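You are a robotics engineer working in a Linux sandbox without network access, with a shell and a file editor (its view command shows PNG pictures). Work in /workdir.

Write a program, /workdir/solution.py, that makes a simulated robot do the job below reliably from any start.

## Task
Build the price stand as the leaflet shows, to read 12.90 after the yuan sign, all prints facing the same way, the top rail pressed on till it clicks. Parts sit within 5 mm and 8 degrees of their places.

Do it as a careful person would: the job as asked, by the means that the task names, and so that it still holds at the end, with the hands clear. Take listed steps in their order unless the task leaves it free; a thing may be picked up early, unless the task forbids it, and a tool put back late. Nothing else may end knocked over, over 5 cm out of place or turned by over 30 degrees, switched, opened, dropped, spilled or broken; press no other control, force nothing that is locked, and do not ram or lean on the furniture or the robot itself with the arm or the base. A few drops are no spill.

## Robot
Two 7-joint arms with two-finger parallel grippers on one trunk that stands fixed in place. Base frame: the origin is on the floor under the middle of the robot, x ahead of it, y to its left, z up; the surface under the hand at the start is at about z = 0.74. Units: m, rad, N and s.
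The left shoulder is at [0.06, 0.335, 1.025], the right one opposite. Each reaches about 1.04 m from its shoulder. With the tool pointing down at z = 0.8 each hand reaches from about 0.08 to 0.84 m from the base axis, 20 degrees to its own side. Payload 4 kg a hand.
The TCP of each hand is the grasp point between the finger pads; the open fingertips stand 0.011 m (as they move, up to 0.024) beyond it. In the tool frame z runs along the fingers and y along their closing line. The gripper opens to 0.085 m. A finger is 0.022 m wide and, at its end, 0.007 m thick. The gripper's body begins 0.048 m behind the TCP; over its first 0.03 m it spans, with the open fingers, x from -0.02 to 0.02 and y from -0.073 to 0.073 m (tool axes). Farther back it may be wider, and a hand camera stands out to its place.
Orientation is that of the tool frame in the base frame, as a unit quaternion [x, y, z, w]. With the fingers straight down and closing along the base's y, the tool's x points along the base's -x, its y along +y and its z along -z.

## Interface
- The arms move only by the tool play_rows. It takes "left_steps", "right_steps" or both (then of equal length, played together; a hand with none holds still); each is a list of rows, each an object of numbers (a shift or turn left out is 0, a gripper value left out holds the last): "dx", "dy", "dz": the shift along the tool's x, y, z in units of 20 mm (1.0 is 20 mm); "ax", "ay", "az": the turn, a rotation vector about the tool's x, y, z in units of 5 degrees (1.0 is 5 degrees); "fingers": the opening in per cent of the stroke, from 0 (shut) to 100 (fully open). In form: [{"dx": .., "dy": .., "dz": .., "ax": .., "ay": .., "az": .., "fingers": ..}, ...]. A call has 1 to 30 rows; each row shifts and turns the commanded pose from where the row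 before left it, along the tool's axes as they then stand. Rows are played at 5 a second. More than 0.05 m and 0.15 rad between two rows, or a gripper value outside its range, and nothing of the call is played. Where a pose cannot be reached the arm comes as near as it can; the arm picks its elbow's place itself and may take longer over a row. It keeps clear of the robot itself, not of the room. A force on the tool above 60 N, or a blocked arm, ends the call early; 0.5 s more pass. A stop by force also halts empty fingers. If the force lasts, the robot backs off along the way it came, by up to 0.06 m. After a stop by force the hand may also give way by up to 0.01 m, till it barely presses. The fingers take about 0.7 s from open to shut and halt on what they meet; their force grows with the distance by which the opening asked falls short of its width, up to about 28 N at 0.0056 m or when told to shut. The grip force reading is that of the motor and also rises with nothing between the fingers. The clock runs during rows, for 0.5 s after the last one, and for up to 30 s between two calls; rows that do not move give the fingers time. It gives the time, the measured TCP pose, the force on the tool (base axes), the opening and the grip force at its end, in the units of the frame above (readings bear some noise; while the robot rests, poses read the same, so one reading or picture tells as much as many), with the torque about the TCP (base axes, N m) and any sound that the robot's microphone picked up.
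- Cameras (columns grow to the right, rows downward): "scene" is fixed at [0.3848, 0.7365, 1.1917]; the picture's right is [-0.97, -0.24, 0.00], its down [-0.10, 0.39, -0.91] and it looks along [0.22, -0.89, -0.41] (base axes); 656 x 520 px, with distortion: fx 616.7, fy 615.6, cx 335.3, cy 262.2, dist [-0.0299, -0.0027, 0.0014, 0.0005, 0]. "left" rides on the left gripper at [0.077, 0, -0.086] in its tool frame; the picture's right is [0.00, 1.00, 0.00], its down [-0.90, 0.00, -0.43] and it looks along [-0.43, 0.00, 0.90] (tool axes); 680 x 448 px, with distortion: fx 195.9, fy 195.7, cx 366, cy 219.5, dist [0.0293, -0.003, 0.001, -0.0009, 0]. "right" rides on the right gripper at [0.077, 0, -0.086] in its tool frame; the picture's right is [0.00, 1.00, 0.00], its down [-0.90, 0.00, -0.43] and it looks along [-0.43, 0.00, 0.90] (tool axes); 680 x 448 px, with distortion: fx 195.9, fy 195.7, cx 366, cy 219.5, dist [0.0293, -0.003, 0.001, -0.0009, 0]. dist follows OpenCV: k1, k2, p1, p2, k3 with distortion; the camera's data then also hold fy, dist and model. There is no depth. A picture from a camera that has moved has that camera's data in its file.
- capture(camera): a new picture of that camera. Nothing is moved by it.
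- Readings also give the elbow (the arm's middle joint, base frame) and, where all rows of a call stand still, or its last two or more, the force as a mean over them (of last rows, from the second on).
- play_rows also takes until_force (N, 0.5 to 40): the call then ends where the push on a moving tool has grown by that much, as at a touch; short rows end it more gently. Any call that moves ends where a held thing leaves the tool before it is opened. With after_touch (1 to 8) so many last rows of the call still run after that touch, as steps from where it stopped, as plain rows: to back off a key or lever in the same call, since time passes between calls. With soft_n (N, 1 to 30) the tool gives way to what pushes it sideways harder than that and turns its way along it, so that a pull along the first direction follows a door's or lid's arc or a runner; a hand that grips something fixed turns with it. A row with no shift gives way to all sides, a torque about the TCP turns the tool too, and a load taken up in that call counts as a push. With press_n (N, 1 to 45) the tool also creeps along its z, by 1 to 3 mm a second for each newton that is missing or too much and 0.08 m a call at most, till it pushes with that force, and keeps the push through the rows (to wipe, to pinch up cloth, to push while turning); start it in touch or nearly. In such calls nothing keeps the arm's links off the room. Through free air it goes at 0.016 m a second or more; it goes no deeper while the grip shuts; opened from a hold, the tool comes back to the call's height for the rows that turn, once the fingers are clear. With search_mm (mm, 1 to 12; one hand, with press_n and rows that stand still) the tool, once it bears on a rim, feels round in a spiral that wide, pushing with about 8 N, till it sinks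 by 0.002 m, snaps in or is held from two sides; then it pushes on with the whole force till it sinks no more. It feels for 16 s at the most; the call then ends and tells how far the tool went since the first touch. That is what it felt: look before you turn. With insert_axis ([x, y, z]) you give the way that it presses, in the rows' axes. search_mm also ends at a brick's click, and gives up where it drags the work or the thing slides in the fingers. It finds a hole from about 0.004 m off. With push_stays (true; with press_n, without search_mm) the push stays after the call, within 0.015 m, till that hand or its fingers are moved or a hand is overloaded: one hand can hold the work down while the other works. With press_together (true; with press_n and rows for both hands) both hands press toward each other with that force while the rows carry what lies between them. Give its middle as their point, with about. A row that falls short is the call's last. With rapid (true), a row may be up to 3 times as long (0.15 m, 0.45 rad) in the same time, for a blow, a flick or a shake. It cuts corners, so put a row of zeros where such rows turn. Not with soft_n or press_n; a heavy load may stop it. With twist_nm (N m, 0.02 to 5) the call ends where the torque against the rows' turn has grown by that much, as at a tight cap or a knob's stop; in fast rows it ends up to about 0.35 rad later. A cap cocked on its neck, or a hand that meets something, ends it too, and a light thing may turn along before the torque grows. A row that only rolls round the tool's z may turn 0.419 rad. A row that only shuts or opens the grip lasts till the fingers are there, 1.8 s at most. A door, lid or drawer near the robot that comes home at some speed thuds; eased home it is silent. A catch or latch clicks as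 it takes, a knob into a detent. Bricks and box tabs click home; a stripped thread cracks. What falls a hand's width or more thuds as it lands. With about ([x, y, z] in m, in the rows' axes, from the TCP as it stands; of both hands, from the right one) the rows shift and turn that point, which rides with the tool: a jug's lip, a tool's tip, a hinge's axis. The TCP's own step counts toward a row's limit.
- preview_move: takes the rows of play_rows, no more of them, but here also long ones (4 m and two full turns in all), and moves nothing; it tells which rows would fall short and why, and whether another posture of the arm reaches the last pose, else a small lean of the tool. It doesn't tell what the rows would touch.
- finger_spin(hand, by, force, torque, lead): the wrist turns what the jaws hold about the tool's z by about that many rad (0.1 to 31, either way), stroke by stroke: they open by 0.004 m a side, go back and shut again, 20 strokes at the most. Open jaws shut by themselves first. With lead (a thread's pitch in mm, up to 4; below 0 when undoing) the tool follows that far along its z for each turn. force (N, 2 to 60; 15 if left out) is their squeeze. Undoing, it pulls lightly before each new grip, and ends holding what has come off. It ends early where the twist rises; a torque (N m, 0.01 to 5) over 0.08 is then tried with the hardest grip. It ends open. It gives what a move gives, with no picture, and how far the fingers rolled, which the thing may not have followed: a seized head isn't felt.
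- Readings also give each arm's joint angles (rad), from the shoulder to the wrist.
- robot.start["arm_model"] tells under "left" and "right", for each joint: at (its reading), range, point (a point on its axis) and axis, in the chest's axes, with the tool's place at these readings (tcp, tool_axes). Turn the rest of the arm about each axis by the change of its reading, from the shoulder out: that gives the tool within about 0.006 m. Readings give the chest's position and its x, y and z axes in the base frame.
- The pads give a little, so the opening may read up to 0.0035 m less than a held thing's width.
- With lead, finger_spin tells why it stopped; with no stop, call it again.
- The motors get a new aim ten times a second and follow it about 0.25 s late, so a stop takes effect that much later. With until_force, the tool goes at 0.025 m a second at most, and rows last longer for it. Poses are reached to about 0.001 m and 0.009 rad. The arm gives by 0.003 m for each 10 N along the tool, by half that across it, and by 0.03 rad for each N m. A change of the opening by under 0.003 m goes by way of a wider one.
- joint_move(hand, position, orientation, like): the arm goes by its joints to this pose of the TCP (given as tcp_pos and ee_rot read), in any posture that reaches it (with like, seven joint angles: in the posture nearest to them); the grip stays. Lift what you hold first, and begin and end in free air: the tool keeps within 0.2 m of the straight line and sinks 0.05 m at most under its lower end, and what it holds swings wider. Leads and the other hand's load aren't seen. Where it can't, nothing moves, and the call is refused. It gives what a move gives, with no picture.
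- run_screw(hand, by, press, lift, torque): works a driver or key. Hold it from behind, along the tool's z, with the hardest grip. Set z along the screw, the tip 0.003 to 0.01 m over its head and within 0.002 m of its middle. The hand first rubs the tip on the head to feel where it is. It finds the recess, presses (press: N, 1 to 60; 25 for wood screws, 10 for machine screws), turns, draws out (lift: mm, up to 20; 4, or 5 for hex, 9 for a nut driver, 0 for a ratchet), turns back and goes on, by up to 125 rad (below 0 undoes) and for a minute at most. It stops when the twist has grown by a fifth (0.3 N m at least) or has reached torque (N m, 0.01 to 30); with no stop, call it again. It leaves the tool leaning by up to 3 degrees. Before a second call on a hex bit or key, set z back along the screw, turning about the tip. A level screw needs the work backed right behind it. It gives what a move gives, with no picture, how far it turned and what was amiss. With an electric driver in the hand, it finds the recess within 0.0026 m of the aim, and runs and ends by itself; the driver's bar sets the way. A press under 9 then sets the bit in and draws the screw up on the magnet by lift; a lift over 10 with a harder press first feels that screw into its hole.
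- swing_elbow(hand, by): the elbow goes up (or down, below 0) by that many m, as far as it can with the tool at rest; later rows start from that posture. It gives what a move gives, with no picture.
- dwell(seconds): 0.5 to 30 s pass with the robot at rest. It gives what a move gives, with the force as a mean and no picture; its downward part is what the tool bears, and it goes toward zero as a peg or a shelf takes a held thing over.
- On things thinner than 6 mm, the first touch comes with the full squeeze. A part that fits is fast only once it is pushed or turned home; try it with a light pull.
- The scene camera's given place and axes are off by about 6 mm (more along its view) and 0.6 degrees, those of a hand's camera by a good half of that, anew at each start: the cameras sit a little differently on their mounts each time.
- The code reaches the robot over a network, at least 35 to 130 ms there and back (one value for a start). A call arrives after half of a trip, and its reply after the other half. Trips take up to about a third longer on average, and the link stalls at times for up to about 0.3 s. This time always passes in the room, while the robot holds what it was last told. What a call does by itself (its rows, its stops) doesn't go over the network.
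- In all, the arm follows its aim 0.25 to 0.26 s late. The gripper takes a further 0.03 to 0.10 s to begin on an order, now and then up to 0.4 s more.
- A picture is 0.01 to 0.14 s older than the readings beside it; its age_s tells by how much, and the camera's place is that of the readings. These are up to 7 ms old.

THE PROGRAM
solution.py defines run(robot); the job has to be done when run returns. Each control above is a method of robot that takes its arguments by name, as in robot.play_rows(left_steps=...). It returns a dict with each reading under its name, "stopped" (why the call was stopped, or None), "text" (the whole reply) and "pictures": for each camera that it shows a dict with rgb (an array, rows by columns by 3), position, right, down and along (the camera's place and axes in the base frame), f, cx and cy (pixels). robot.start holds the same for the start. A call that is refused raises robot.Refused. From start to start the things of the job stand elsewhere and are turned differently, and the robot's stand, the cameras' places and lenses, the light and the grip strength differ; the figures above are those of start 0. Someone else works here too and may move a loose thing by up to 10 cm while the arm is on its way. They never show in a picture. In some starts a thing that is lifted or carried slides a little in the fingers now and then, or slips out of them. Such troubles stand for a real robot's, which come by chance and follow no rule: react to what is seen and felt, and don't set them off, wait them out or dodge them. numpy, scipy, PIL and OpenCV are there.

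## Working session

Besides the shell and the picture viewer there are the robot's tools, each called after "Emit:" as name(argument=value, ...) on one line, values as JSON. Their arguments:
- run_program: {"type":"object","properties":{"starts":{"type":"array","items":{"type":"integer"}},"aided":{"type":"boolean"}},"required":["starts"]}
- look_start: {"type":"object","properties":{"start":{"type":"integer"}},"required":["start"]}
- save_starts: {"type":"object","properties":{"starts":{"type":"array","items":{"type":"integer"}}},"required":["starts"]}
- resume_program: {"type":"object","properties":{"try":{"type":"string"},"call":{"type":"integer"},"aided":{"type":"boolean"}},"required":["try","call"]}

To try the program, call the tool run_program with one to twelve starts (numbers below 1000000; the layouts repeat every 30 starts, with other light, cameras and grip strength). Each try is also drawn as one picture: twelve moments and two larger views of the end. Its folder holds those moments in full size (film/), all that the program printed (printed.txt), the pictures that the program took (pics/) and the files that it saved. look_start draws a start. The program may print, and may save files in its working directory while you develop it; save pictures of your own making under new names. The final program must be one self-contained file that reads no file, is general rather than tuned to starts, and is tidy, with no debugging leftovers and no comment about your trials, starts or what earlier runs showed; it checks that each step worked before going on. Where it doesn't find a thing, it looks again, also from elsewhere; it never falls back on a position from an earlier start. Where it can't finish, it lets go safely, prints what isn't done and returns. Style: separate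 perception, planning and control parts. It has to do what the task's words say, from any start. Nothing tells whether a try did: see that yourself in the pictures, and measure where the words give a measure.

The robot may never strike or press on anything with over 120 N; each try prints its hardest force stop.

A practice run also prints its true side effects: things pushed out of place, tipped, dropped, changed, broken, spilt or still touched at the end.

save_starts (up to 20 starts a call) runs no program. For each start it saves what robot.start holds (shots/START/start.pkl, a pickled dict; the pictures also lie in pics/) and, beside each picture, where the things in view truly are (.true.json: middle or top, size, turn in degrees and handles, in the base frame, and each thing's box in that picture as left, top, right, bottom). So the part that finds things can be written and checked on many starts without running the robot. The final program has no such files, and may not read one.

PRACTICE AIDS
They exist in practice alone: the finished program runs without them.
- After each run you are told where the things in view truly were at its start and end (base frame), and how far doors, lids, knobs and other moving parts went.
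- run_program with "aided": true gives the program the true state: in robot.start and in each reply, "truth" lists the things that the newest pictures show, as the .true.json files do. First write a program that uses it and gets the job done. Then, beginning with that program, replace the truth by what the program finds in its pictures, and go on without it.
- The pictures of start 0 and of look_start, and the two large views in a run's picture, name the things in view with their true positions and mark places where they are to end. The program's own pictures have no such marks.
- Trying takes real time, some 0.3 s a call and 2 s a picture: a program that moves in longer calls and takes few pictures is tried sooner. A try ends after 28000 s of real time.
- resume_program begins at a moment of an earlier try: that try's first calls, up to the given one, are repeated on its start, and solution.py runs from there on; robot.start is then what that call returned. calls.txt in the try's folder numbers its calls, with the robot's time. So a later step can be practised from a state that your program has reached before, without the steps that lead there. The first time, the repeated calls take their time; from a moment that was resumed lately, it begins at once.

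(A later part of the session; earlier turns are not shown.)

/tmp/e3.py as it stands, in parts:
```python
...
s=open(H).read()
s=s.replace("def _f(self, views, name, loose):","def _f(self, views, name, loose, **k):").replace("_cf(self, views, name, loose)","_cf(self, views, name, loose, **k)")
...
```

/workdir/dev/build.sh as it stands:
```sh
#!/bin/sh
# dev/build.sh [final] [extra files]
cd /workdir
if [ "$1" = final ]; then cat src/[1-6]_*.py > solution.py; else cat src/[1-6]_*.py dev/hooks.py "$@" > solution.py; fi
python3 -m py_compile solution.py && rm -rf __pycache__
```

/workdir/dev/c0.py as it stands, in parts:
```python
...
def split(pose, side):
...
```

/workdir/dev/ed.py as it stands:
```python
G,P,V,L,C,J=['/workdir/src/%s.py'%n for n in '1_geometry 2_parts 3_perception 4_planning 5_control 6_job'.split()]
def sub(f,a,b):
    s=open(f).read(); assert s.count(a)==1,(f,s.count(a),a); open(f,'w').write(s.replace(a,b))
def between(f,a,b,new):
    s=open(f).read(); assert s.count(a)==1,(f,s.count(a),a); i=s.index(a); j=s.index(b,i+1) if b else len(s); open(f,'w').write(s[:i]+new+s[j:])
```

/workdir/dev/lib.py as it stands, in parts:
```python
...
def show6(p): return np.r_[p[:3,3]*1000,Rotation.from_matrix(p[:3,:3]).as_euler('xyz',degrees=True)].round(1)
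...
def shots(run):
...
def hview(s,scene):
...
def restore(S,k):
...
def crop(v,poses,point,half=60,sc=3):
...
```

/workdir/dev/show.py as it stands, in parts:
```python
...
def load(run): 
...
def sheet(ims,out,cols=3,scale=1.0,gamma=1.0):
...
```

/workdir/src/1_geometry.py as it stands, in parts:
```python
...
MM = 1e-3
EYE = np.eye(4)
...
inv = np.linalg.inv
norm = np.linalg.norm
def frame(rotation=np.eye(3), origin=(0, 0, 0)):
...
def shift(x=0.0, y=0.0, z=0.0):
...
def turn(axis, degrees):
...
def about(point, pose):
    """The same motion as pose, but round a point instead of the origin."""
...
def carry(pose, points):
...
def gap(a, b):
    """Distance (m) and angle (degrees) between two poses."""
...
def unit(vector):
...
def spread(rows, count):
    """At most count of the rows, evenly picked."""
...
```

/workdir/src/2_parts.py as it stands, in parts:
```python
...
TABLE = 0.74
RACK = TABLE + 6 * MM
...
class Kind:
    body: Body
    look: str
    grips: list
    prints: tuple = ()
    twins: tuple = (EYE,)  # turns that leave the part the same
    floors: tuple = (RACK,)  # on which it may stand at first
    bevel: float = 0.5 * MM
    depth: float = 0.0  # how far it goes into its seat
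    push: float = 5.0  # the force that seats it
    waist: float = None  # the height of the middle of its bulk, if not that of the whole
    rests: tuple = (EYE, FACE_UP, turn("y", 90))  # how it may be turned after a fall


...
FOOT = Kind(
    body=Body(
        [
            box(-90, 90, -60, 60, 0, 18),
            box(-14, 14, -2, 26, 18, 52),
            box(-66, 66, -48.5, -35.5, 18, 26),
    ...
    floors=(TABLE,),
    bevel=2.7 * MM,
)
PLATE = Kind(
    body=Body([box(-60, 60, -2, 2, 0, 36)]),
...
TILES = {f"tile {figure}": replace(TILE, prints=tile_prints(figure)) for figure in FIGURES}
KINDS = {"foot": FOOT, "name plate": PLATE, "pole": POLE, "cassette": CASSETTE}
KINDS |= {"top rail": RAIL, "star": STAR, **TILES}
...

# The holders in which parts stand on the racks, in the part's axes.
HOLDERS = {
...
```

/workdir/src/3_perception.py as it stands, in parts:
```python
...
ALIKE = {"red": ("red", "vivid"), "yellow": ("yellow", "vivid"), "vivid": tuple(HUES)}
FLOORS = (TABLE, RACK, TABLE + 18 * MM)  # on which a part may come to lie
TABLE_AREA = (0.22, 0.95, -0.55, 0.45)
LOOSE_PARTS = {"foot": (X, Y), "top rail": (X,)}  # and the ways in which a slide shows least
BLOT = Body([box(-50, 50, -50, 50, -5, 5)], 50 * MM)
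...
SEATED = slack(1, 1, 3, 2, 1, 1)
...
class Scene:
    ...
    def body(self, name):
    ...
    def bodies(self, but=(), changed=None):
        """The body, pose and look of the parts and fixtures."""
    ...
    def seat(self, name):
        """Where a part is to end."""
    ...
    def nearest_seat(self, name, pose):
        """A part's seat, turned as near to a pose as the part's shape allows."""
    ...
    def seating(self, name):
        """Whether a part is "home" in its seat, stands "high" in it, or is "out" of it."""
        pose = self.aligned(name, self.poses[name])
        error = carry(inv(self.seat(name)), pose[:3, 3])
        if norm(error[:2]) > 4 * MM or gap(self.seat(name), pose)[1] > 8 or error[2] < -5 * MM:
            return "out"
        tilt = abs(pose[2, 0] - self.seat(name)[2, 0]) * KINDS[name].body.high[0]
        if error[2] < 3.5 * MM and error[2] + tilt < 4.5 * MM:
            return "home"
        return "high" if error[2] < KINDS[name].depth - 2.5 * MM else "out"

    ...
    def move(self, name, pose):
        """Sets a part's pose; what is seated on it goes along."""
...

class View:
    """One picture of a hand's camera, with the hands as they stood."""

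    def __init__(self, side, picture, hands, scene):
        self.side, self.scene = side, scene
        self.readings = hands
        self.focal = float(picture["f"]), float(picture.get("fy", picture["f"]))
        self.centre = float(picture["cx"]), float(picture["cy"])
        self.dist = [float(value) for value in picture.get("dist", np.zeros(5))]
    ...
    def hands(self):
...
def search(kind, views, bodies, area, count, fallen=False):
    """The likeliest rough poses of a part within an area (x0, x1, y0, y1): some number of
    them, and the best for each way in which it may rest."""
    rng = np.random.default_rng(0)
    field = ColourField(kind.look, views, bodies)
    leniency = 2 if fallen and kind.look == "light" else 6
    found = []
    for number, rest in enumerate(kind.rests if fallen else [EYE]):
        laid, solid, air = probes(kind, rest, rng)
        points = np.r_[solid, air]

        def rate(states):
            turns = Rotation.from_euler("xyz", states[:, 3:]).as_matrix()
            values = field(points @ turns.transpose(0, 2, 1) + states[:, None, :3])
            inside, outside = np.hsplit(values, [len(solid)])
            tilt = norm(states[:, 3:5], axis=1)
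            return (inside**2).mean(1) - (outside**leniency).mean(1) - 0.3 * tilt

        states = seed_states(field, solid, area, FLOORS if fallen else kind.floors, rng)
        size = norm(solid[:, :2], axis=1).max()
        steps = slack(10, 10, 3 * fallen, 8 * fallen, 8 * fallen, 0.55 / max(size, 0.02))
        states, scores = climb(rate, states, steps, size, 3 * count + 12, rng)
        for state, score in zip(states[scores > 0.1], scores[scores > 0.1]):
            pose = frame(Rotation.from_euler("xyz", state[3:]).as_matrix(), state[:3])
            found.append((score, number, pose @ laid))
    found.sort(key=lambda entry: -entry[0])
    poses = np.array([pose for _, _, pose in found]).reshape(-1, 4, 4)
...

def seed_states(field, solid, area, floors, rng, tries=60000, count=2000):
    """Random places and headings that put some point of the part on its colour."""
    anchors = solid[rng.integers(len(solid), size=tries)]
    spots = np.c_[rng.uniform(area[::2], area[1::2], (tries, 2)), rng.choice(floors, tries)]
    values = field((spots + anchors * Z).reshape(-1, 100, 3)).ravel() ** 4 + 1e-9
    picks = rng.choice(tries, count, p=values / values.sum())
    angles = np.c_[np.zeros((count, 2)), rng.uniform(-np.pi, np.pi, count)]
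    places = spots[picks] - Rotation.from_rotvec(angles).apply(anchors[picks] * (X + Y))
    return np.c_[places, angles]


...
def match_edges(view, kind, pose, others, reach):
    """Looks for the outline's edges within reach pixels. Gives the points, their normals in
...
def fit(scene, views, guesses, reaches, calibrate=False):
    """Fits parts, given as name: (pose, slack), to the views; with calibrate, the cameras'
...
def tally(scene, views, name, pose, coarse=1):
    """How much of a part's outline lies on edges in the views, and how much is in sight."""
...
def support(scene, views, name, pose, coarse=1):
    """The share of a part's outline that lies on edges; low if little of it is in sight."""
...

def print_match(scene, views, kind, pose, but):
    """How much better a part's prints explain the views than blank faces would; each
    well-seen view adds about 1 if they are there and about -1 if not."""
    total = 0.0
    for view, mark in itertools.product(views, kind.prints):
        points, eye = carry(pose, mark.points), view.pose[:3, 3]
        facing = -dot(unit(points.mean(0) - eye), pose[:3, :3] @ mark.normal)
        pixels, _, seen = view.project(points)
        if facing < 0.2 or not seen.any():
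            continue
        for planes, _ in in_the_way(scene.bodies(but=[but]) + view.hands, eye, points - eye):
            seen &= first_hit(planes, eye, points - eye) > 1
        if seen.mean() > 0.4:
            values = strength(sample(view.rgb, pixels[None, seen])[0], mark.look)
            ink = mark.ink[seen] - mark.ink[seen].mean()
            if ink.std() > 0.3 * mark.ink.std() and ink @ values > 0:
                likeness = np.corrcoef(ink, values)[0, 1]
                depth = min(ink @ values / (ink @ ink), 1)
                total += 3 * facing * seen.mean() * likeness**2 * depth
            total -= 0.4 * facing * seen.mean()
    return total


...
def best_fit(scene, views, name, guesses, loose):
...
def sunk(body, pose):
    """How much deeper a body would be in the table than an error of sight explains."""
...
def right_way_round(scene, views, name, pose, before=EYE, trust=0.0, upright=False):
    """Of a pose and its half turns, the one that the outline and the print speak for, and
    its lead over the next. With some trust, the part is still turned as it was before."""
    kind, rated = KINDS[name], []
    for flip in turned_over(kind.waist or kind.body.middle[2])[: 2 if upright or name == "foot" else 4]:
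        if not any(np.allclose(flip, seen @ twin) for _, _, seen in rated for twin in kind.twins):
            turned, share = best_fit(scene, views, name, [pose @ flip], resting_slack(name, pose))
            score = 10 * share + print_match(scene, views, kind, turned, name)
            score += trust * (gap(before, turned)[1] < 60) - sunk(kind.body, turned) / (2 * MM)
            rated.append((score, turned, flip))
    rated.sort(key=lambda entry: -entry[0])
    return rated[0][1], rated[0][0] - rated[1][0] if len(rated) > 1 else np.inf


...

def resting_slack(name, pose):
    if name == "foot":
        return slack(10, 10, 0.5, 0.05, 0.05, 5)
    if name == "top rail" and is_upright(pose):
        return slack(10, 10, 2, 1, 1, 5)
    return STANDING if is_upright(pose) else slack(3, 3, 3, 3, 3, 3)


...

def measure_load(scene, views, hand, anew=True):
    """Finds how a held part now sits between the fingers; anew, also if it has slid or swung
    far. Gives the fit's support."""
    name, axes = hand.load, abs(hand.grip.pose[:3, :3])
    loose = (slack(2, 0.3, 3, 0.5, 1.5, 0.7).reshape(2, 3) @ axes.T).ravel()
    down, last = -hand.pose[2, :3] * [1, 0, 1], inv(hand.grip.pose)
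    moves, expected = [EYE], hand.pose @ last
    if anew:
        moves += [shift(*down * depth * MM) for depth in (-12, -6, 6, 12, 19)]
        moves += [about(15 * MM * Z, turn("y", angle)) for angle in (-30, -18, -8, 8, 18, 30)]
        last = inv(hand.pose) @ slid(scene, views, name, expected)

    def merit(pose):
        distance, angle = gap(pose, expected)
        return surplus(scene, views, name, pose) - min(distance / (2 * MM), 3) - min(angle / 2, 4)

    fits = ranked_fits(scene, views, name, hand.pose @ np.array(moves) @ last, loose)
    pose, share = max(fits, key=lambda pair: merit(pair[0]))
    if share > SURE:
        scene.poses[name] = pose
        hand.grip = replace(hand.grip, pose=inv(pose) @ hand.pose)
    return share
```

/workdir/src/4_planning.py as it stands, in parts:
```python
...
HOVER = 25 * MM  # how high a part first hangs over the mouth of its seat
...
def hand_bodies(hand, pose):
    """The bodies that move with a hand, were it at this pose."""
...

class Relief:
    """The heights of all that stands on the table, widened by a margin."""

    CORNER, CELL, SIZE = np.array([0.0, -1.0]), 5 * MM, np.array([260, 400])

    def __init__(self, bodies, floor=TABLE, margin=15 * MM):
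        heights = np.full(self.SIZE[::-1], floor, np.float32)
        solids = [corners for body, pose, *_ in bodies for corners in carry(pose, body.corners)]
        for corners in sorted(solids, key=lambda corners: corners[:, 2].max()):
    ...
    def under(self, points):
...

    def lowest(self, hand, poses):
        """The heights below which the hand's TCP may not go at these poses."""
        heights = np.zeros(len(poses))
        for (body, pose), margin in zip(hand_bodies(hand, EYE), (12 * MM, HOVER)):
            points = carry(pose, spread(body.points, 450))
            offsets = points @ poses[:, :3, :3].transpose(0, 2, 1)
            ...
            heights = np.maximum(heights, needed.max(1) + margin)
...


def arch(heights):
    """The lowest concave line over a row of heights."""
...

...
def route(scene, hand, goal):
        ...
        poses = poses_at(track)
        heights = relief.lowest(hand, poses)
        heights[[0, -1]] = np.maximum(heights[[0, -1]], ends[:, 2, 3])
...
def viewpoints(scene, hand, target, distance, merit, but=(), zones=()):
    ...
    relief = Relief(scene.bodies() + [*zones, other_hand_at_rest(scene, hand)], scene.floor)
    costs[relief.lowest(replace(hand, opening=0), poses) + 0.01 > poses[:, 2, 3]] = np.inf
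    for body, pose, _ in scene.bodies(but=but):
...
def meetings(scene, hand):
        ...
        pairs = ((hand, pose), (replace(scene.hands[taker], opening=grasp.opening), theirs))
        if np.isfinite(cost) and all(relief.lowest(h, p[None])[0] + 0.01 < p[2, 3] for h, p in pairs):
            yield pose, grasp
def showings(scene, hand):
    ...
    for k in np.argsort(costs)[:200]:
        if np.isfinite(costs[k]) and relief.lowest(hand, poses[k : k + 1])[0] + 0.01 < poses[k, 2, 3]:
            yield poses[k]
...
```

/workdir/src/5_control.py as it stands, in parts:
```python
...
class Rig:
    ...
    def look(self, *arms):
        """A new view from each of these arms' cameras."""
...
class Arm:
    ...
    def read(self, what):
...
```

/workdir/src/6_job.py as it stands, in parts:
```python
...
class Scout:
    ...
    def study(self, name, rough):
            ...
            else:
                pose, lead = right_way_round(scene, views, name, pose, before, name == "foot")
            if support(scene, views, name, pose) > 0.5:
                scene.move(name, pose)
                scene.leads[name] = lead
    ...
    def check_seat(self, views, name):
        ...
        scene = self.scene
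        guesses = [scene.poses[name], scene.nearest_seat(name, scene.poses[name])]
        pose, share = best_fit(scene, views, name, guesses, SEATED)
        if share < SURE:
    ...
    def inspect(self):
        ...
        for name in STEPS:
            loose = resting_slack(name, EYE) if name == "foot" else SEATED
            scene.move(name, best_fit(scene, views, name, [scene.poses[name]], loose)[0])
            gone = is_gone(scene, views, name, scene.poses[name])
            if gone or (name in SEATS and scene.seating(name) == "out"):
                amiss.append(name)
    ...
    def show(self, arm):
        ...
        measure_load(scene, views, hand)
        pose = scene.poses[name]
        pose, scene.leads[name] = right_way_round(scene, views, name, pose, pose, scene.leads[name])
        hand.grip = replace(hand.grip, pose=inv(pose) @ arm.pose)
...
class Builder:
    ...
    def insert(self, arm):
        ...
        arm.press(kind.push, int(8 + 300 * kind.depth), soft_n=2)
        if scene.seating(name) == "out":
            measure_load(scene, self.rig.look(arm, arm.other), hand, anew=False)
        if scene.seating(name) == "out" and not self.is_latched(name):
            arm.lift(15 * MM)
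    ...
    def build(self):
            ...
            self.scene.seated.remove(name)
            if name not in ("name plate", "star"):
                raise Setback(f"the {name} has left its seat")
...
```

View /workdir/v/a.png

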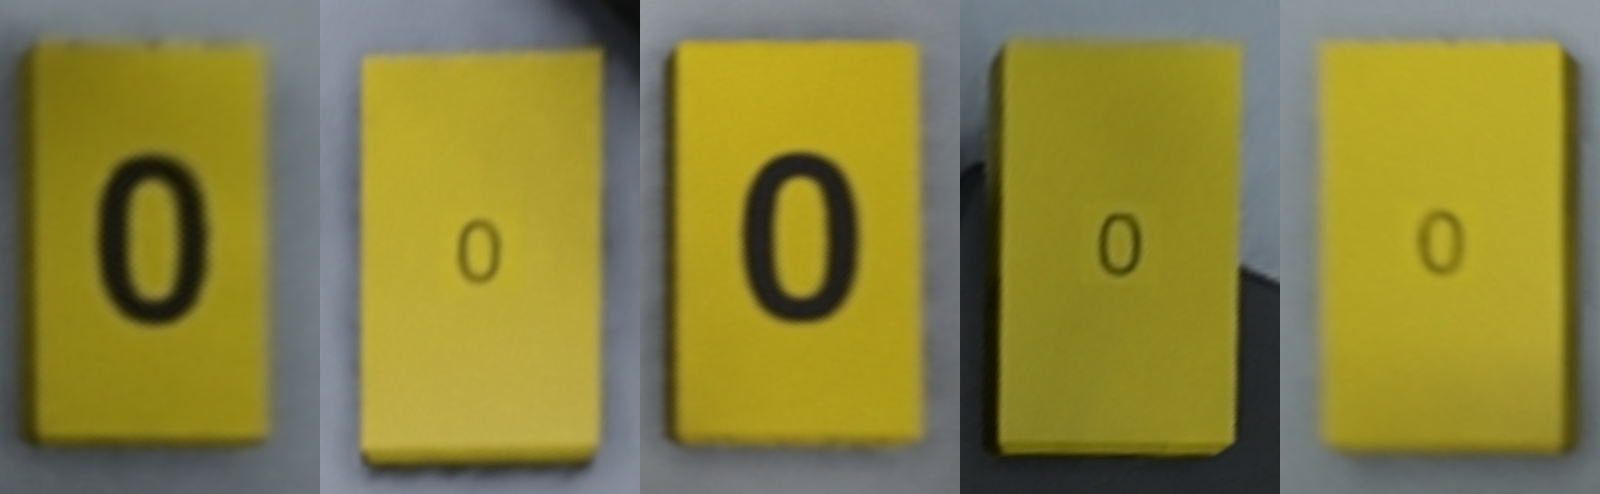

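```bash
cd /workdir; cat > /tmp/t.py <<'E'
exec(open('/workdir/dev/lib.py').read())
import re
def P(s):
    a,b=s.split('|'); return frame(Rotation.from_euler('xyz',np.array(b.split(),float),degrees=True).as_matrix(),np.array(a.split(),float)/1000)
for d in sorted(glob.glob('/workdir/runs/02[0-4]_start*')):
    grip={}; last=None; lost=None
    for l in open(d+'/log.txt'):
        if m:=re.search(r'close_on (\w+) (.*?) grasp\(.*? \((.*?)\)\)',l): grip[m[2]]=P(m[3])
        if m:=re.search(r'go FAILED \w+ \(.*?\) at \((.*?)\)',l): last=P(m[1]); t=float(l[:6])
        if m:=re.search(r'SETBACK the (.*?) left the fingers',l): lost=(m[1],last@inv(grip[m[1]])) if last is not None and abs(float(l[:6])-t)<.2 else None
        if lost and (m:=re.search(r'way round (.*?) \[.*?\] \((.*?)\) lead (\S+) sup ([\d.]+)',l)) and m[1]==lost[0] and float(m[4])>.55:
            q=P(m[2])
            if m[1].startswith('tile'): print(d[-3:],m[1],'h %.0f'%(lost[1][2,3]*1000-740),'up %.1f'%lost[1][2,2],'xdot %.2f'%(q[:3,0]@lost[1][:3,0]),'lead',m[3],'dist %.0f'%(norm((q-lost[1])[:2,3])*1000))
            lost=None
import pickle
for f in glob.glob('/workdir/dev/land_*.pkl')[:1]: print(f,type(pickle.load(open(f,'rb'))[0]), [type(x) for x in pickle.load(open(f,'rb'))[0]])
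E
python3 /tmp/t.py
```

```text
303 tile 2 h 81 up 1.0 xdot 1.00 lead 3.7 dist 26
338 tile yuan h 189 up 1.0 xdot 0.98 lead 3.5 dist 19
361 tile yuan h 109 up 1.0 xdot 0.92 lead 1.8 dist 39
361 tile 1 h 186 up 1.0 xdot 1.00 lead 0.0 dist 29
365 tile 2 h 198 up 1.0 xdot 0.95 lead 1.9 dist 20
365 tile 9 h 199 up 1.0 xdot 0.99 lead 0.6 dist 9
365 tile 0 h 153 up 1.0 xdot -0.04 lead 0.5 dist 33
383 tile 2 h 104 up 1.0 xdot 0.92 lead 5.0 dist 3
398 tile yuan h 199 up 1.0 xdot -0.03 lead 3.7 dist 84
398 tile 1 h 118 up 1.0 xdot 1.00 lead 4.3 dist 26
402 tile 9 h 199 up 1.0 xdot 0.99 lead 0.4 dist 17
406 tile yuan h 199 up 1.0 xdot 0.99 lead 2.6 dist 27
406 tile 0 h 143 up 1.0 xdot -1.00 lead 0.1 dist 65
411 tile yuan h 147 up 1.0 xdot 1.00 lead 1.2 dist 31
417 tile yuan h 134 up 1.0 xdot 0.99 lead 0.3 dist 29
422 tile yuan h 151 up 1.0 xdot 0.90 lead 2.2 dist 30
422 tile 0 h 155 up 1.0 xdot -1.00 lead 0.6 dist 45
429 tile 0 h 191 up 1.0 xdot -0.86 lead 0.1 dist 25
/workdir/dev/land_0.pkl <class 'dict'> [<class 'str'>, <class 'str'>, <class 'str'>, <class 'str'>, <class 'str'>, <class 'str'>, <class 'str'>]
```

```bash
cd /workdir; grep -n "didn't close" -B8 -A14 runs/024_start428/log.txt | cut -c1-180; grep -n "tile 2 isn't to be seen in" -B14 -A12 runs/024_start422/log.txt | grep -v " go " | cut -c1-200; grep -n "stock" -A13 runs/024_start427/log.txt | grep "stock\|tile 1" | cut -c1-120;  grep -n "stock" -A13 runs/024_start428/log.txt | grep "stock\|tile 1" | cut -c1-120; awk '$0 ~ /17[5-9]\./' runs/024_start421/calls.txt | cut -c1-300 | head
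```

```text
98- 209.7    take_hold  name plate
99- 218.7      go left [628. 103. 911. -26.  15. -60.] j67 [  92. -118.] ey 0.2432
100- 225.9      . swing right {} [426.1   3.7 828.6] 0.0241 [-0.1, -0.2, -0.3] [0.303, -0.2038, 1.3468] []
101- 225.9      go right [426.   4. 829.   1.   0. -73.] j67 [48. 51.] ey -0.2038
102- 225.9      confirm name plate [31] sup 0.47 moved (-2.4 -0.5 -0.0|0.0 0.0 -0.2) 
103- 225.9      close_on right name plate grasp(right w4 o24 (0.0 0.0 39.3|180.0 0.0 180.0))
104- 228.9        . play_ right {'until_force': 5} [424.6   7.  789.3] 0.0241 [-0.6, 0.5, 0.1]  []
105- 230.1        . play_ right {} [424.1   7.  789.6] 0.0128 [-2.5, -1.1, -0.1]  []
106: 232.0        SETBACK the fingers didn't close on the name plate as they should
107- 233.5    find_again  name plate
108- 233.5      NO WAY right [568. -25. 908.  -0.   0. -90.]
109- 243.0      go left [ 360.  370. 1000.    0.   -0.   90.] j67 [64. 98.] ey 0.3421
110- 246.1      go right [568. -25. 908.  -0.   0. -90.] j67 [71. 51.] ey -0.2179
111- 248.5      go right [315. -92. 908.  -0.  -0. -60.] j67 [48. 63.] ey -0.292
112- 255.0      go right [ 404. -104.  911.   42.    0.  150.] j67 [44. 10.] ey -0.3648
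113- 255.0      study  name plate (424.5 5.4 758.2|4.7 -0.2 -73.3)
114- 260.9        go right [ 432. -103.  843.   -0.    0. -150.] j67 [42. -1.] ey -0.218
115- 262.8        go right [ 315.   14.  843.   -0.    0. -120.] j67 [42.  0.] ey -0.1696
116- 266.2        go right [416. 103. 857.   0.  30. 180.] j67 [ 95. -38.] ey -0.1026
117- 266.2        way round name plate [35, 36, 37] (425.8 5.7 758.1|7.0 -0.2 -73.2) lead 0.0 sup 0.87
118- 266.2  do_step  pole
119- 266.2    take_hold  pole
120- 273.2      go right [ 361. -182.  934.   30.    0.  150.] j67 [51.  1.] ey -0.333
193- 437.7    insert  right
195- 445.6      confirm foot [66, 67] sup 0.79 moved (0.8 0.2 0.2|-0.0 -0.0 0.0) 
196- 445.6      confirm cassette [66, 67] sup 0.75 moved (-0.5 -0.1 0.1|0.0 -0.5 -0.3) 
197- 445.6      load tile 2 [66, 67] sup 0.68 slid (4.0 -0.0 3.1|0.6 1.0 -0.3)  off seat (4.7 0.6 68.5|0.7 1.6 -0.0)
198- 449.6      confirm foot [68, 69] sup 0.82 moved (-0.2 0.1 0.0|-0.0 -0.0 0.0) 
199- 449.6      confirm cassette [68, 69] sup 0.77 moved (-0.1 0.0 -0.0|-0.0 -0.0 -0.0) 
200- 449.6      load tile 2 [68, 69] sup 0.61 slid (-0.0 -0.0 0.2|-0.0 0.7 0.1)  off seat (0.5 0.1 46.7|0.1 0.8 0.1)
201- 451.9      confirm foot [70, 71] sup 0.82 moved (-0.1 -0.2 0.0|-0.0 -0.0 0.0) 
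202- 451.9      confirm cassette [70, 71] sup 0.78 moved (0.1 0.0 -0.0|-0.0 0.0 -0.0) 
203- 451.9      load tile 2 [70, 71] sup 0.65 slid (-0.2 0.0 0.1|0.1 0.4 -0.0)  off seat (-0.5 0.8 47.3|0.2 0.6 0.1)
204- 454.2      . play_ right {'until_force': 4} [469.2   5.6 956.7] 0.0048 [-0.6, -0.7, 0.1]  []
205- 458.8      . play_ right {'press_n': 5.0} [469.2   6.1 920.3] 0.0048 [-0.7, -0.8, 5.4]  []
206- 461.4      check_seat tile 2 [72, 73] sup 0.33
207: 461.4      SETBACK the tile 2 isn't to be seen in its seat
208- 463.3    find_again  tile 2
212- 473.6      study  tile 2 (465.0 14.3 853.7|4.8 -4.0 88.4)
216- 486.5        way round tile 2 [77, 78, 79] (468.4 10.7 853.9|1.6 -1.2 86.2) lead 0.9 sup 0.71
217- 486.5  do_step  tile 9
218- 486.5    take_hold  tile 9
19:  43.1  stock ['tile 1', 'tile 1'] (0.0 0.8 1.5|0.0 -0.0 -0.0) (-3.8 -6.4 2.8|-0.0 0.2 -0.2) (-0.0 -0.8 1.7|-0.0 -0.0
24-  43.1      tile 1 (764.2 -152.4 746.0|-0.0 0.0 -171.1) 0.39 
52: 105.2  stock [] (-0.1 0.5 1.5|-0.0 -0.0 -0.0) (-3.5 -6.7 2.9|-0.1 0.1 -0.2) (0.1 -0.5 1.1|-0.0 -0.0 0.0) (1.7 -2.5 -
57- 105.2      tile 1 (749.5 -140.4 745.5|0.3 0.1 -89.2) 0.84 
19:  42.2  stock ['tile 1', 'tile 1'] (0.3 -0.2 0.4|-0.0 -0.0 0.1) (-1.9 2.3 4.3|0.1 -0.2 0.4) (-0.3 0.2 2.2|0.0 -0.0 -0
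24-  42.2      tile 1 (757.8 -138.8 745.6|0.7 -0.0 -66.4) 0.40 
52: 107.7  stock [] (0.1 -0.2 0.3|-0.0 -0.0 0.0) (-2.6 2.4 4.5|0.1 -0.1 0.3) (-0.0 0.2 1.3|0.0 -0.0 -0.0) (-0.8 2.8 6.1|
57- 107.7      tile 1 (750.3 -138.9 745.5|0.0 0.0 -90.0) 0.86 
93 177.9 s play_rows
94 179.5 s dwell
585 1177.5 s play_rows
586 1179.6 s play_rows
587 1179.7 s capture
```

```bash
cd /workdir; sed -n 76,98p runs/024_start428/log.txt | cut -c1-200; grep -h "check_seat name plate\|check_seat star" runs/02[034]_*/log.txt | cut -c8-130 | sort | awk '{printf "%s%s", $0, (NR%2?"  ||":"\n")}' | sed 's/check_seat //g; s/off seat//g; s/  */ /g; s/ERR[^|]*//g'; cat > /tmp/t.py <<'E'
import glob,pickle
for d in sorted(glob.glob('runs/02[0-3]_*')):
    try: S=pickle.load(open(d+'/shots.pkl','rb'))
    except: continue
    o=[]
    for n in ('name plate','star','pole','cassette','top rail','tile 2'):
        t=[s['truth'][n] for s in S if n in s['truth'] and n in s['seated']]
        o.append(t[-1].get('tilt') if t else None)
    print(d[-8:],o)
E
python3 /tmp/t.py
```

```text
 159.7      go left [547. 112. 861.   0.   0. 120.] j67 [59. 20.] ey 0.2888
 161.9      go left [350.  59. 861.   0.  -0.  90.] j67 [46. 23.] ey 0.2672
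 168.3      go left [ 372.   87.  868.  -26.   15. -120.] j67 [ 48. -55.] ey 0.3103
 168.3      way round foot [21, 22, 23] (465.6 18.4 741.0|0.0 0.1 -73.2) lead 6.8 sup 0.63
 168.3  do_step  name plate
 168.3    take_hold  name plate
 176.3      go right [ 361. -182.  935.   30.    0.  150.] j67 [ 45. -11.] ey -0.393
 183.7      . swing left {} [604.3 293.4 826.6] 0.0241 [-0.6, 0.1, 0.7] [0.3577, 0.3658, 1.3213] []
 183.7      go left [604. 292. 826.  -0.  -1.  90.] j67 [53. 74.] ey 0.3658
 183.7      confirm name plate [24] sup 0.86 moved (0.2 0.2 -0.0|-0.0 0.0 0.2) 
 183.7      close_on left name plate grasp(left w4 o24 (0.0 0.0 39.3|180.0 0.0 0.0))
 188.8        . play_ left {'until_force': 5} [604.7 291.8 785.7] 0.0241 [0.0, -0.6, -0.4]  []
 189.9        . play_ left {} [604.7 292.  785.9] 0.0042 [0.8, 0.1, 0.6]  []
 191.3    insert  left
 196.6      go left [425.   7. 831.   0.  -0. 107.] j67 [48. 23.] ey 0.1873
 196.6      confirm foot [25, 26] sup 0.79 moved (0.2 0.3 -0.5|-0.0 -0.0 -0.1) 
 196.6      load name plate [25, 26] sup 0.87 slid (0.1 -0.1 0.4|-0.1 -0.1 -0.1)  off seat (-0.3 -0.5 35.9|-0.2 -0.1 -0.1)
 202.4      confirm foot [27, 28] sup 0.79 moved (-0.1 0.1 -0.0|-0.0 -0.0 0.0) 
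 202.4      load name plate [27, 28] sup 0.88 slid (-0.1 0.1 0.1|-0.1 0.1 -0.0)  off seat (0.1 -0.5 13.4|-0.2 0.3 -0.0)
 204.5      . play_ left {'until_force': 4} [425.4   5.6 800.5] 0.0042 [-0.9, -0.6, 0.9]  []
 207.1      . play_ left {'press_n': 5.0} [425.1   6.1 797.9] 0.0042 [-1.4, 1.1, 4.7]  []
 209.7      check_seat name plate [29, 30] sup 0.54 off seat (1.0 -0.7 -9.4|0.0 0.7 0.2) out 
 209.7    take_hold  name plate
 name plate [15, 16] sup 0.74 (0.0 -0.5 0.4|0.7 -0.1 -0.1) home || name plate [15, 16] sup 0.87 (-0.1 -0.5 0.8|1.2 0.1 0.3) home 
 name plate [19, 20] sup 0.73 (0.3 -1.1 0.1|-0.3 -0.2 -0.1) home || name plate [19, 20] sup 0.74 (-0.5 -1.2 1.1|-0.8 0.3 -0.0) home 
 name plate [19, 20] sup 0.88 (0.1 -0.4 0.7|0.7 0.1 0.0) home || name plate [19, 20] sup 0.90 (0.3 -0.6 -0.4|0.5 0.1 -0.1) home 
 name plate [20, 21] sup 0.81 (0.0 -1.0 0.6|-0.4 0.3 -0.1) home || name plate [20, 21] sup 0.84 (0.2 -0.4 0.2|-0.2 -0.0 0.2) home 
 name plate [20, 21] sup 0.90 (-0.8 -0.5 -0.0|-0.3 0.2 -0.0) home || name plate [21, 22] sup 0.86 (-0.1 -0.9 -0.8|-0.2 0.4 -0.1) home 
 name plate [23, 24] sup 0.72 (-0.6 -1.1 0.8|-0.4 0.3 -0.1) home || name plate [24, 25] sup 0.76 (0.8 -0.8 1.2|-0.3 0.5 0.5) home 
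 name plate [26, 27] sup 0.78 (-0.3 -0.6 0.5|0.8 0.0 -0.1) home || name plate [26, 27] sup 0.86 (1.0 -1.0 1.6|-0.7 -0.2 -0.2) home 
 name plate [26, 27] sup 0.88 (0.6 -1.1 0.9|0.4 -0.1 0.0) home || name plate [29, 30] sup 0.54 (1.0 -0.7 -9.4|0.0 0.7 0.2) out 
 name plate [29, 30] sup 0.75 (0.2 -1.0 0.3|-0.1 -0.3 -0.1) home || name plate [31, 32] sup 0.67 (-1.3 -1.1 -0.6|0.3 0.0 -0.1) home 
 name plate [33, 34] sup 0.83 (0.9 -1.1 0.5|1.1 -0.1 -0.0) home || name plate [37, 38] sup 0.81 (0.0 -1.3 1.0|-0.7 0.2 -0.1) home 
 name plate [40, 41] sup 0.86 (-0.7 -0.9 1.2|0.2 -0.0 0.2) home || name plate [42, 43] sup 0.77 (-0.5 -0.7 0.3|0.2 0.0 0.1) home 
 star [100, 101] sup 0.75 (0.2 -0.7 -0.3|0.3 -0.0 -0.2) home || star [101, 102] sup 0.85 (1.0 0.6 0.6|-1.1 -0.1 -0.3) home 
 star [104, 105] sup 0.89 (-1.1 1.1 0.3|0.0 0.2 -0.3) home || star [109, 110] sup 0.84 (-0.5 0.8 -0.0|-3.5 -0.0 -0.4) home 
 star [111, 112] sup 0.76 (0.7 -0.3 -0.2|1.5 0.2 -0.1) home || star [113, 114] sup 0.88 (-1.1 1.2 0.1|-0.2 0.0 0.1) home 
 star [116, 117] sup 0.80 (-0.2 0.6 -0.1|-3.7 -0.1 0.1) home || star [127, 128] sup 0.85 (0.2 -0.2 0.3|-1.9 0.0 1.2) home 
 star [130, 131] sup 0.82 (0.4 1.0 -0.2|-2.4 -0.0 0.8) home || star [133, 134] sup 0.76 (0.2 1.0 -0.1|-3.1 -0.1 0.4) home 
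 star [142, 143] sup 0.87 (-1.0 -0.4 0.1|-0.0 0.1 -0.2) home || star [151, 152] sup 0.84 (-0.3 0.0 0.2|-0.9 0.0 -0.2) home 
 star [163, 164] sup 0.81 (-0.7 0.0 0.0|-1.9 -0.1 0.4) home || star [219, 220] sup 0.79 (-0.4 -0.4 -0.1|-1.6 0.3 0.8) home 
 star [83, 84] sup 0.87 (-0.8 0.6 0.1|0.6 -0.0 -0.2) home || star [84, 85] sup 0.87 (1.1 -0.8 0.2|1.1 0.2 -0.1) home 
 star [90, 91] sup 0.74 (2.4 -0.5 -0.0|0.6 0.1 0.1) home || star [93, 94] sup 0.86 (1.8 1.1 0.3|-4.5 -0.0 0.0) home 
 star [96, 97] sup 0.91 (-1.5 0.9 0.3|-0.8 0.2 -0.2) home ||start300 [0, None, 0, 0, 0, 0]
start302 [0, None, 0, 0, 0, 0]
start303 [0, None, 1, 1, None, 1]
start307 [0, None, 0, 0, 0, 0]
start309 [0, None, 0, 0, 0, 0]
start312 [0, None, 0, 0, 0, 0]
start331 [0, None, 0, None, None, None]
start335 [None, None, None, None, None, None]
start338 [0, None, 180, 0, None, None]
start344 [None, None, None, None, None, None]
start361 [0, None, 0, 0, None, 0]
start365 [7, 2, 0, 0, 0, 0]
start368 [None, None, None, None, None, None]
start374 [0, 0, 0, 0, 0, 0]
start380 [0, None, 0, None, None, None]
start383 [0, None, 180, 0, None, 0]
start393 [0, None, 0, 0, 0, 0]
start398 [0, 0, 0, 0, 0, 0]
start402 [7, 2, 0, 0, 0, 0]
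start406 [0, 0, 0, 0, 0, 0]
start411 [0, 1, 0, 0, 0, 0]
start417 [0, 2, 0, 0, 0, 0]
```

```bash
cd /workdir; cat > dev/t42.py <<'E'
exec(open('/workdir/dev/lib.py').read())
ims=[]
for run,name,ks in ((428,'name plate',(29,30)),(422,'tile 2',(72,73))):
    S=shots(run); sc=restore(S,ks[0]); V=[hview(S[k],sc) for k in ks]; seat=sc.seat(name)
    for g in (sc.poses[name],seat):
        print(name,'guess',show6(inv(seat)@g),round(support(sc,V,name,g),2))
        for r in ((6,4,2.5,2),(3,2,2),(2,2)):
            p=fit(sc,V,{name:(g,SEATED)},r)[name]; print('   ',r,show6(inv(seat)@p),round(support(sc,V,name,p),2),np.round(tally(sc,V,name,p)))
    for v in V: ims.append(cv2.resize(crop(v,{name:seat},carry(seat,KINDS[name].body.middle),80,3),(480,480),interpolation=cv2.INTER_AREA))
sheet(ims,'/workdir/v/a.png',4,1)
E
python3 dev/t42.py
```

```text
name plate guess [ 0.3 -0.5  0.8  0.2 -0.  -0. ] 0.32
    (6, 4, 2.5, 2) [ 1.  -0.7 -9.4  0.   0.7  0.2] 0.54 [ 75. 129.]
    (3, 2, 2) [ 0.3 -0.7 -9.3 -0.   0.2  0.1] 0.52 [ 71. 129.]
    (2, 2) [ 0.2 -0.8 -9.1 -0.1  0.3  0.1] 0.52 [ 71. 129.]
name plate guess [-0. -0.  0.  0.  0. -0.] 0.24
    (6, 4, 2.5, 2) [ 0.9 -0.4 -9.5  0.4  0.8  0.1] 0.54 [ 74. 129.]
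    (3, 2, 2) [ 0.2 -0.4 -9.6  0.4  0.2  0.1] 0.53 [ 73. 129.]
    (2, 2) [-0.1 -0.6 -8.9  0.2  0.4  0.1] 0.5 [ 68. 129.]
tile 2 guess [-0.9 -0.5  0.8 -0.3  0.2  0. ] 0.24
    (6, 4, 2.5, 2) [-0.9 -0.5 -1.4 -0.4  0.1  0.1] 0.32 [19. 50.]
    (3, 2, 2) [-0.6 -0.6 -1.3 -0.2  0.3  0.2] 0.31 [19. 52.]
    (2, 2) [-1.  -0.5 -1.3 -0.7 -0.1  0.1] 0.36 [21. 52.]
tile 2 guess [-0.  0.  0. -0.  0.  0.] 0.25
    (6, 4, 2.5, 2) [ 0.2 -0.1 -1.3  0.5  0.   0.1] 0.33 [19. 52.]
    (3, 2, 2) [-0.3 -0.1 -1.5 -0.2 -0.4 -0. ] 0.32 [19. 51.]
    (2, 2) [-0.4 -0.1 -1.4 -0.2 -0.4 -0.1] 0.32 [19. 52.]
```

View /workdir/v/a.png

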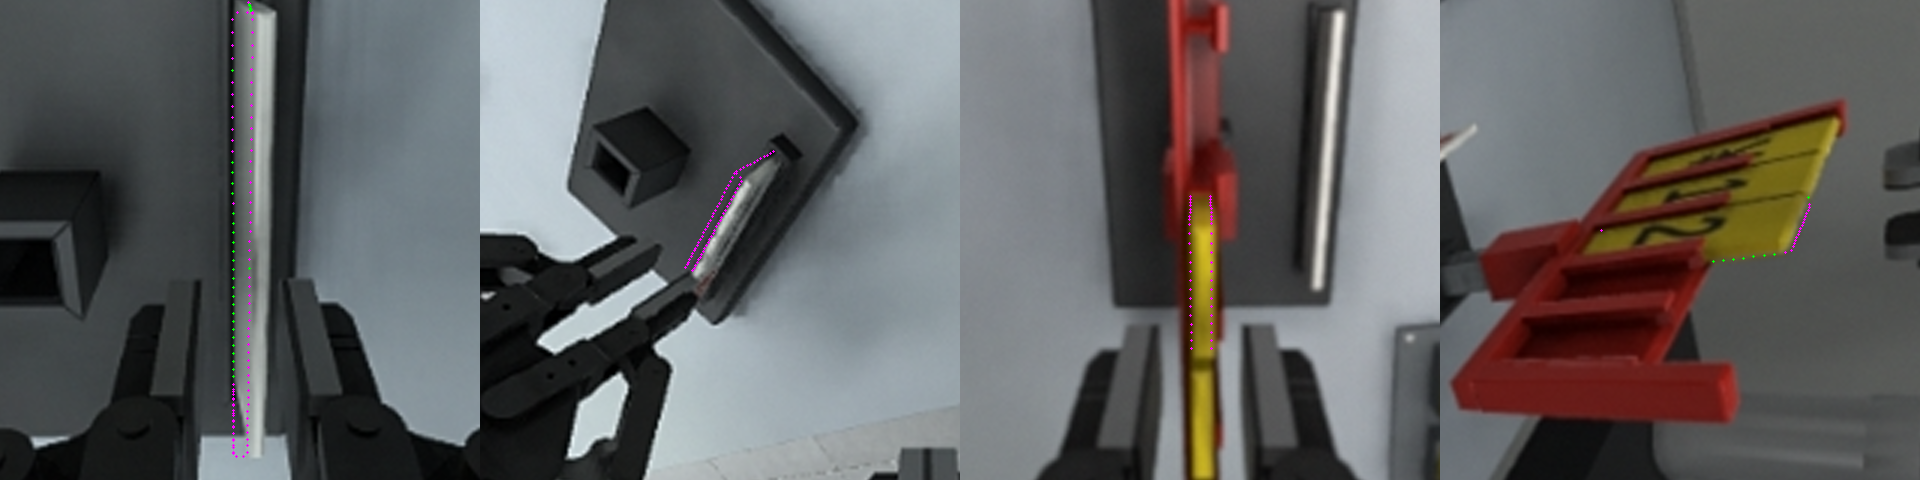

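```bash
cd /workdir; cp -r src /tmp/src_024; cat > /tmp/e.py <<'E'
exec(open('/workdir/dev/ed.py').read())
# --- Relief goes to the geometry's users in perception
s=open(L).read(); a=s.index('class Relief:'); b=s.index('    def lowest(self, hand, poses):'); c=s.index('def arch(heights):')
relief=s[a:b].rstrip()+'\n\n\n'
lowest='''def lowest(relief, hand, poses):
    """The heights below which a hand's TCP may not go at these poses."""
    heights = np.zeros(len(poses))
    for (body, pose), margin in zip(hand_bodies(hand, EYE), (12 * MM, HOVER)):
        points = carry(pose, spread(body.points, 450))
        offsets = points @ poses[:, :3, :3].transpose(0, 2, 1)
        needed = relief.under(offsets + poses[:, None, :3, 3]) - offsets[..., 2]
        heights = np.maximum(heights, needed.max(1) + margin)
    return heights


def flies_clear(relief, hand, poses):
    """For each pose, whether a hand is there well above all that stands under it."""
    return lowest(relief, hand, poses) + 0.01 < poses[:, 2, 3]


'''
s=s[:a]+lowest+s[c:]
s=s.replace('heights = relief.lowest(hand, poses)','heights = lowest(relief, hand, poses)')
s=s.replace('costs[relief.lowest(replace(hand, opening=0), poses) + 0.01 > poses[:, 2, 3]] = np.inf','costs[~flies_clear(relief, replace(hand, opening=0), poses)] = np.inf')
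s=s.replace('all(relief.lowest(h, p[None])[0] + 0.01 < p[2, 3] for h, p in pairs)','all(flies_clear(relief, h, p[None])[0] for h, p in pairs)')
s=s.replace('relief.lowest(hand, poses[k : k + 1])[0] + 0.01 < poses[k, 2, 3]','flies_clear(relief, hand, poses[[k]])[0]')
assert 'relief.lowest' not in s
open(L,'w').write(s)
sub(V,'class View:',relief+'class View:')
sub(V,'''FLOORS = (TABLE, RACK, TABLE + 18 * MM)  # on which a part may come to lie
''','')
sub(V,'''    leniency = 2 if fallen and kind.look == "light" else 6
''','''    leniency = 2 if fallen and kind.look == "light" else 6
    spots = footholds(kind, bodies, area, fallen, rng)
''')
sub(V,'seed_states(field, solid, area, FLOORS if fallen else kind.floors, rng)','seed_states(field, solid, spots, rng)')
between(V,'def seed_states(','    values = field(','''def footholds(kind, bodies, area, fallen, rng, count=60000):
    """Random places in an area, each at a height on which a part may rest there."""
    spots = np.c_[rng.uniform(area[::2], area[1::2], (count, 2)), rng.choice(kind.floors, count)]
    if fallen:
        nearby = spots + rng.normal(0, 0.02, spots.shape)
        spots[:, 2] = Relief([entry for entry in bodies if entry[0] is not BLOT], margin=0).under(nearby)
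    return spots


def seed_states(field, solid, spots, rng, count=2000):
    """Random places and headings that put some point of the part on its colour."""
    anchors = solid[rng.integers(len(solid), size=len(spots))]
''')
sub(V,'picks = rng.choice(tries, count','picks = rng.choice(len(spots), count')
# --- one-sided outlines
sub(V,'def print_match(','''def is_one_sided(scene, views, name, pose):
    """Whether the edges found for a part nearly all face one way, as a thing's rim would."""
    pull, total, others = 0.0, 0.0, scene.bodies(but=[name])
    for view in views:
        _, normals, offsets, weights = match_edges(view, KINDS[name], pose, others, 2)
        hits = weights * (abs(offsets) < 1)
        pull, total = pull + norm(hits @ unit(normals)), total + hits.sum()
    return pull > 0.85 * total


def print_match(''')
sub(J,'''            if support(scene, views, name, pose) > 0.5:
''','''            seen = support(scene, views, name, pose) > 0.5
            if seen and not is_one_sided(scene, views, name, pose):
''')
# --- left and right are kept
sub(V,'''    its lead over the next. With some trust, the part is still turned as it was before."""''','''    its lead over the next. With some trust, its left and right are still as they were before."""''')
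sub(V,'''            score += trust * (gap(before, turned)[1] < 60) - sunk(kind.body, turned) / (2 * MM)''','''            score += trust * before[:3, 0] @ turned[:3, 0] / 2 - sunk(kind.body, turned) / (2 * MM)''')
sub(J,'before, name == "foot")','before, kind.trust)')
sub(J,'''        pose = scene.poses[name]
        pose, scene.leads[name] = right_way_round(scene, views, name, pose, pose, scene.leads[name])''','''        pose, trust = scene.poses[name], KINDS[name].trust + scene.leads[name]
        pose, scene.leads[name] = right_way_round(scene, views, name, pose, pose, trust)''')
sub(P,'''    rests: tuple = (''','''    trust: float = 0.0  # that it keeps its left and right, where the print hardly tells
    rests: tuple = (''')
sub(P,'''    bevel=2.7 * MM,
''','''    bevel=2.7 * MM,
    trust=1.0,
''')
sub(P,'''KINDS = {"foot": FOOT''','''TILES["tile 0"] = replace(TILES["tile 0"], trust=2.5)
KINDS = {"foot": FOOT''')
# --- large slides
sub(V,'''        moves += [shift(*down * depth * MM) for depth in (-12, -6, 6, 12, 19)]
        moves += [about(15 * MM * Z, turn("y", angle)) for angle in (-30, -18, -8, 8, 18, 30)]
''','''        swings = [about(15 * MM * Z, turn("y", angle)) for angle in (0, -8, 8, -18, 18, -30, 30)]
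        slides = [shift(*down * depth * MM) for depth in range(-12, 31, 6)]
        moves = [swing @ slide for swing, slide in itertools.product(swings, slides)]
''')
# --- seats
sub(V,'''        return "high" if error[2] < KINDS[name].depth - 2.5 * MM else "out"''','''        return "high" if error[2] < KINDS[name].depth * 2 / 3 else "out"''')
sub(J,'''        if scene.seating(name) == "out":
            measure_load(scene, self.rig.look(arm, arm.other), hand, anew=False)
''','''        if scene.seating(name) != "home":
            measure_load(scene, self.rig.look(arm, arm.other), hand)
''')
sub(J,'''        guesses = [scene.poses[name], scene.nearest_seat(name, scene.poses[name])]
''','''        seat = scene.nearest_seat(name, scene.poses[name])
        guesses = [scene.poses[name], *leanings(name, seat)]
''')
sub(J,'''            loose = resting_slack(name, EYE) if name == "foot" else SEATED
            scene.move(name, best_fit(scene, views, name, [scene.poses[name]], loose)[0])
''','''            loose = resting_slack(name, EYE) if name == "foot" else SEATED
            guesses = leanings(name, scene.poses[name])
            scene.move(name, best_fit(scene, views, name, guesses, loose)[0])
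''')
sub(V,'def resting_slack(','''def leanings(name, pose):
    """A pose, and for a card in a shallow slot, that pose leant forward and back."""
    return [pose @ turn("x", lean) for lean in ((0, -6, 6) if name in CARDS else (0,))]


def resting_slack(''')
sub(P,'''# The holders in which''','''CARDS = ("name plate", "star")  # they stand loosely in their seats, with nothing on them

# The holders in which''')
sub(J,'''if name not in ("name plate", "star"):''','''if name not in CARDS:''')
E
python3 /tmp/e.py; sh dev/build.sh; cat > dev/t43.py <<'E'
# in-hand fits: old against new on all first looks
exec(open('/workdir/dev/lib.py').read())
import re
old={}; exec(open('/tmp/src_024/3_perception.py').read()[open('/tmp/src_024/3_perception.py').read().index('def measure_load'):],globals(),old); old=old['measure_load']
n=0; T=0
for d in sorted(glob.glob('/workdir/runs/02[034]_start*'))[int(sys.argv[1])::2]:
    S=pickle.load(open(d+'/shots.pkl','rb'))
    for m in re.finditer(r'load (.*?) \[(\d+), (\d+)\] sup',open(d+'/log.txt').read()):
        name,ks=m[1],[int(m[2]),int(m[3])]; r=[]
        for f in (old,measure_load):
            sc=restore(S,ks[1]); V=[hview(S[k],sc) for k in ks]; h=[h for h in sc.hands.values() if h.load==name][0]; p0=sc.poses[name]
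            t=time.time(); s=f(sc,V,h); r.append((s,sc.poses[name])); t=time.time()-t
        n+=1; T+=t; dd,an=gap(r[0][1],r[1][1])
        if dd>1.5*MM or an>1.5:
            tr=S[ks[1]]['truth'].get(name) or S[ks[0]]['truth'].get(name)
            print(d[-3:],name,ks,*['%.2f %s %s'%(s,show6(inv(p0)@p)[[0,2,4]],tr and round(norm(carry(p,KINDS[name].body.middle)-tr['centre'])*1000,1)) for s,p in r],flush=True)
print(n,T/n)
E
export OMP_NUM_THREADS=1; timeout 560 python3 dev/t43.py 0 > /tmp/a0 2>&1 & timeout 560 python3 dev/t43.py 1 > /tmp/a1 2>&1; wait; cat /tmp/a0 /tmp/a1
```

```text
302 tile 1 [86, 87] 0.50 [ 0.1  1.7 -0.3] 2.3 0.62 [ -1.2 -28.1  -0.2] 28.7
```

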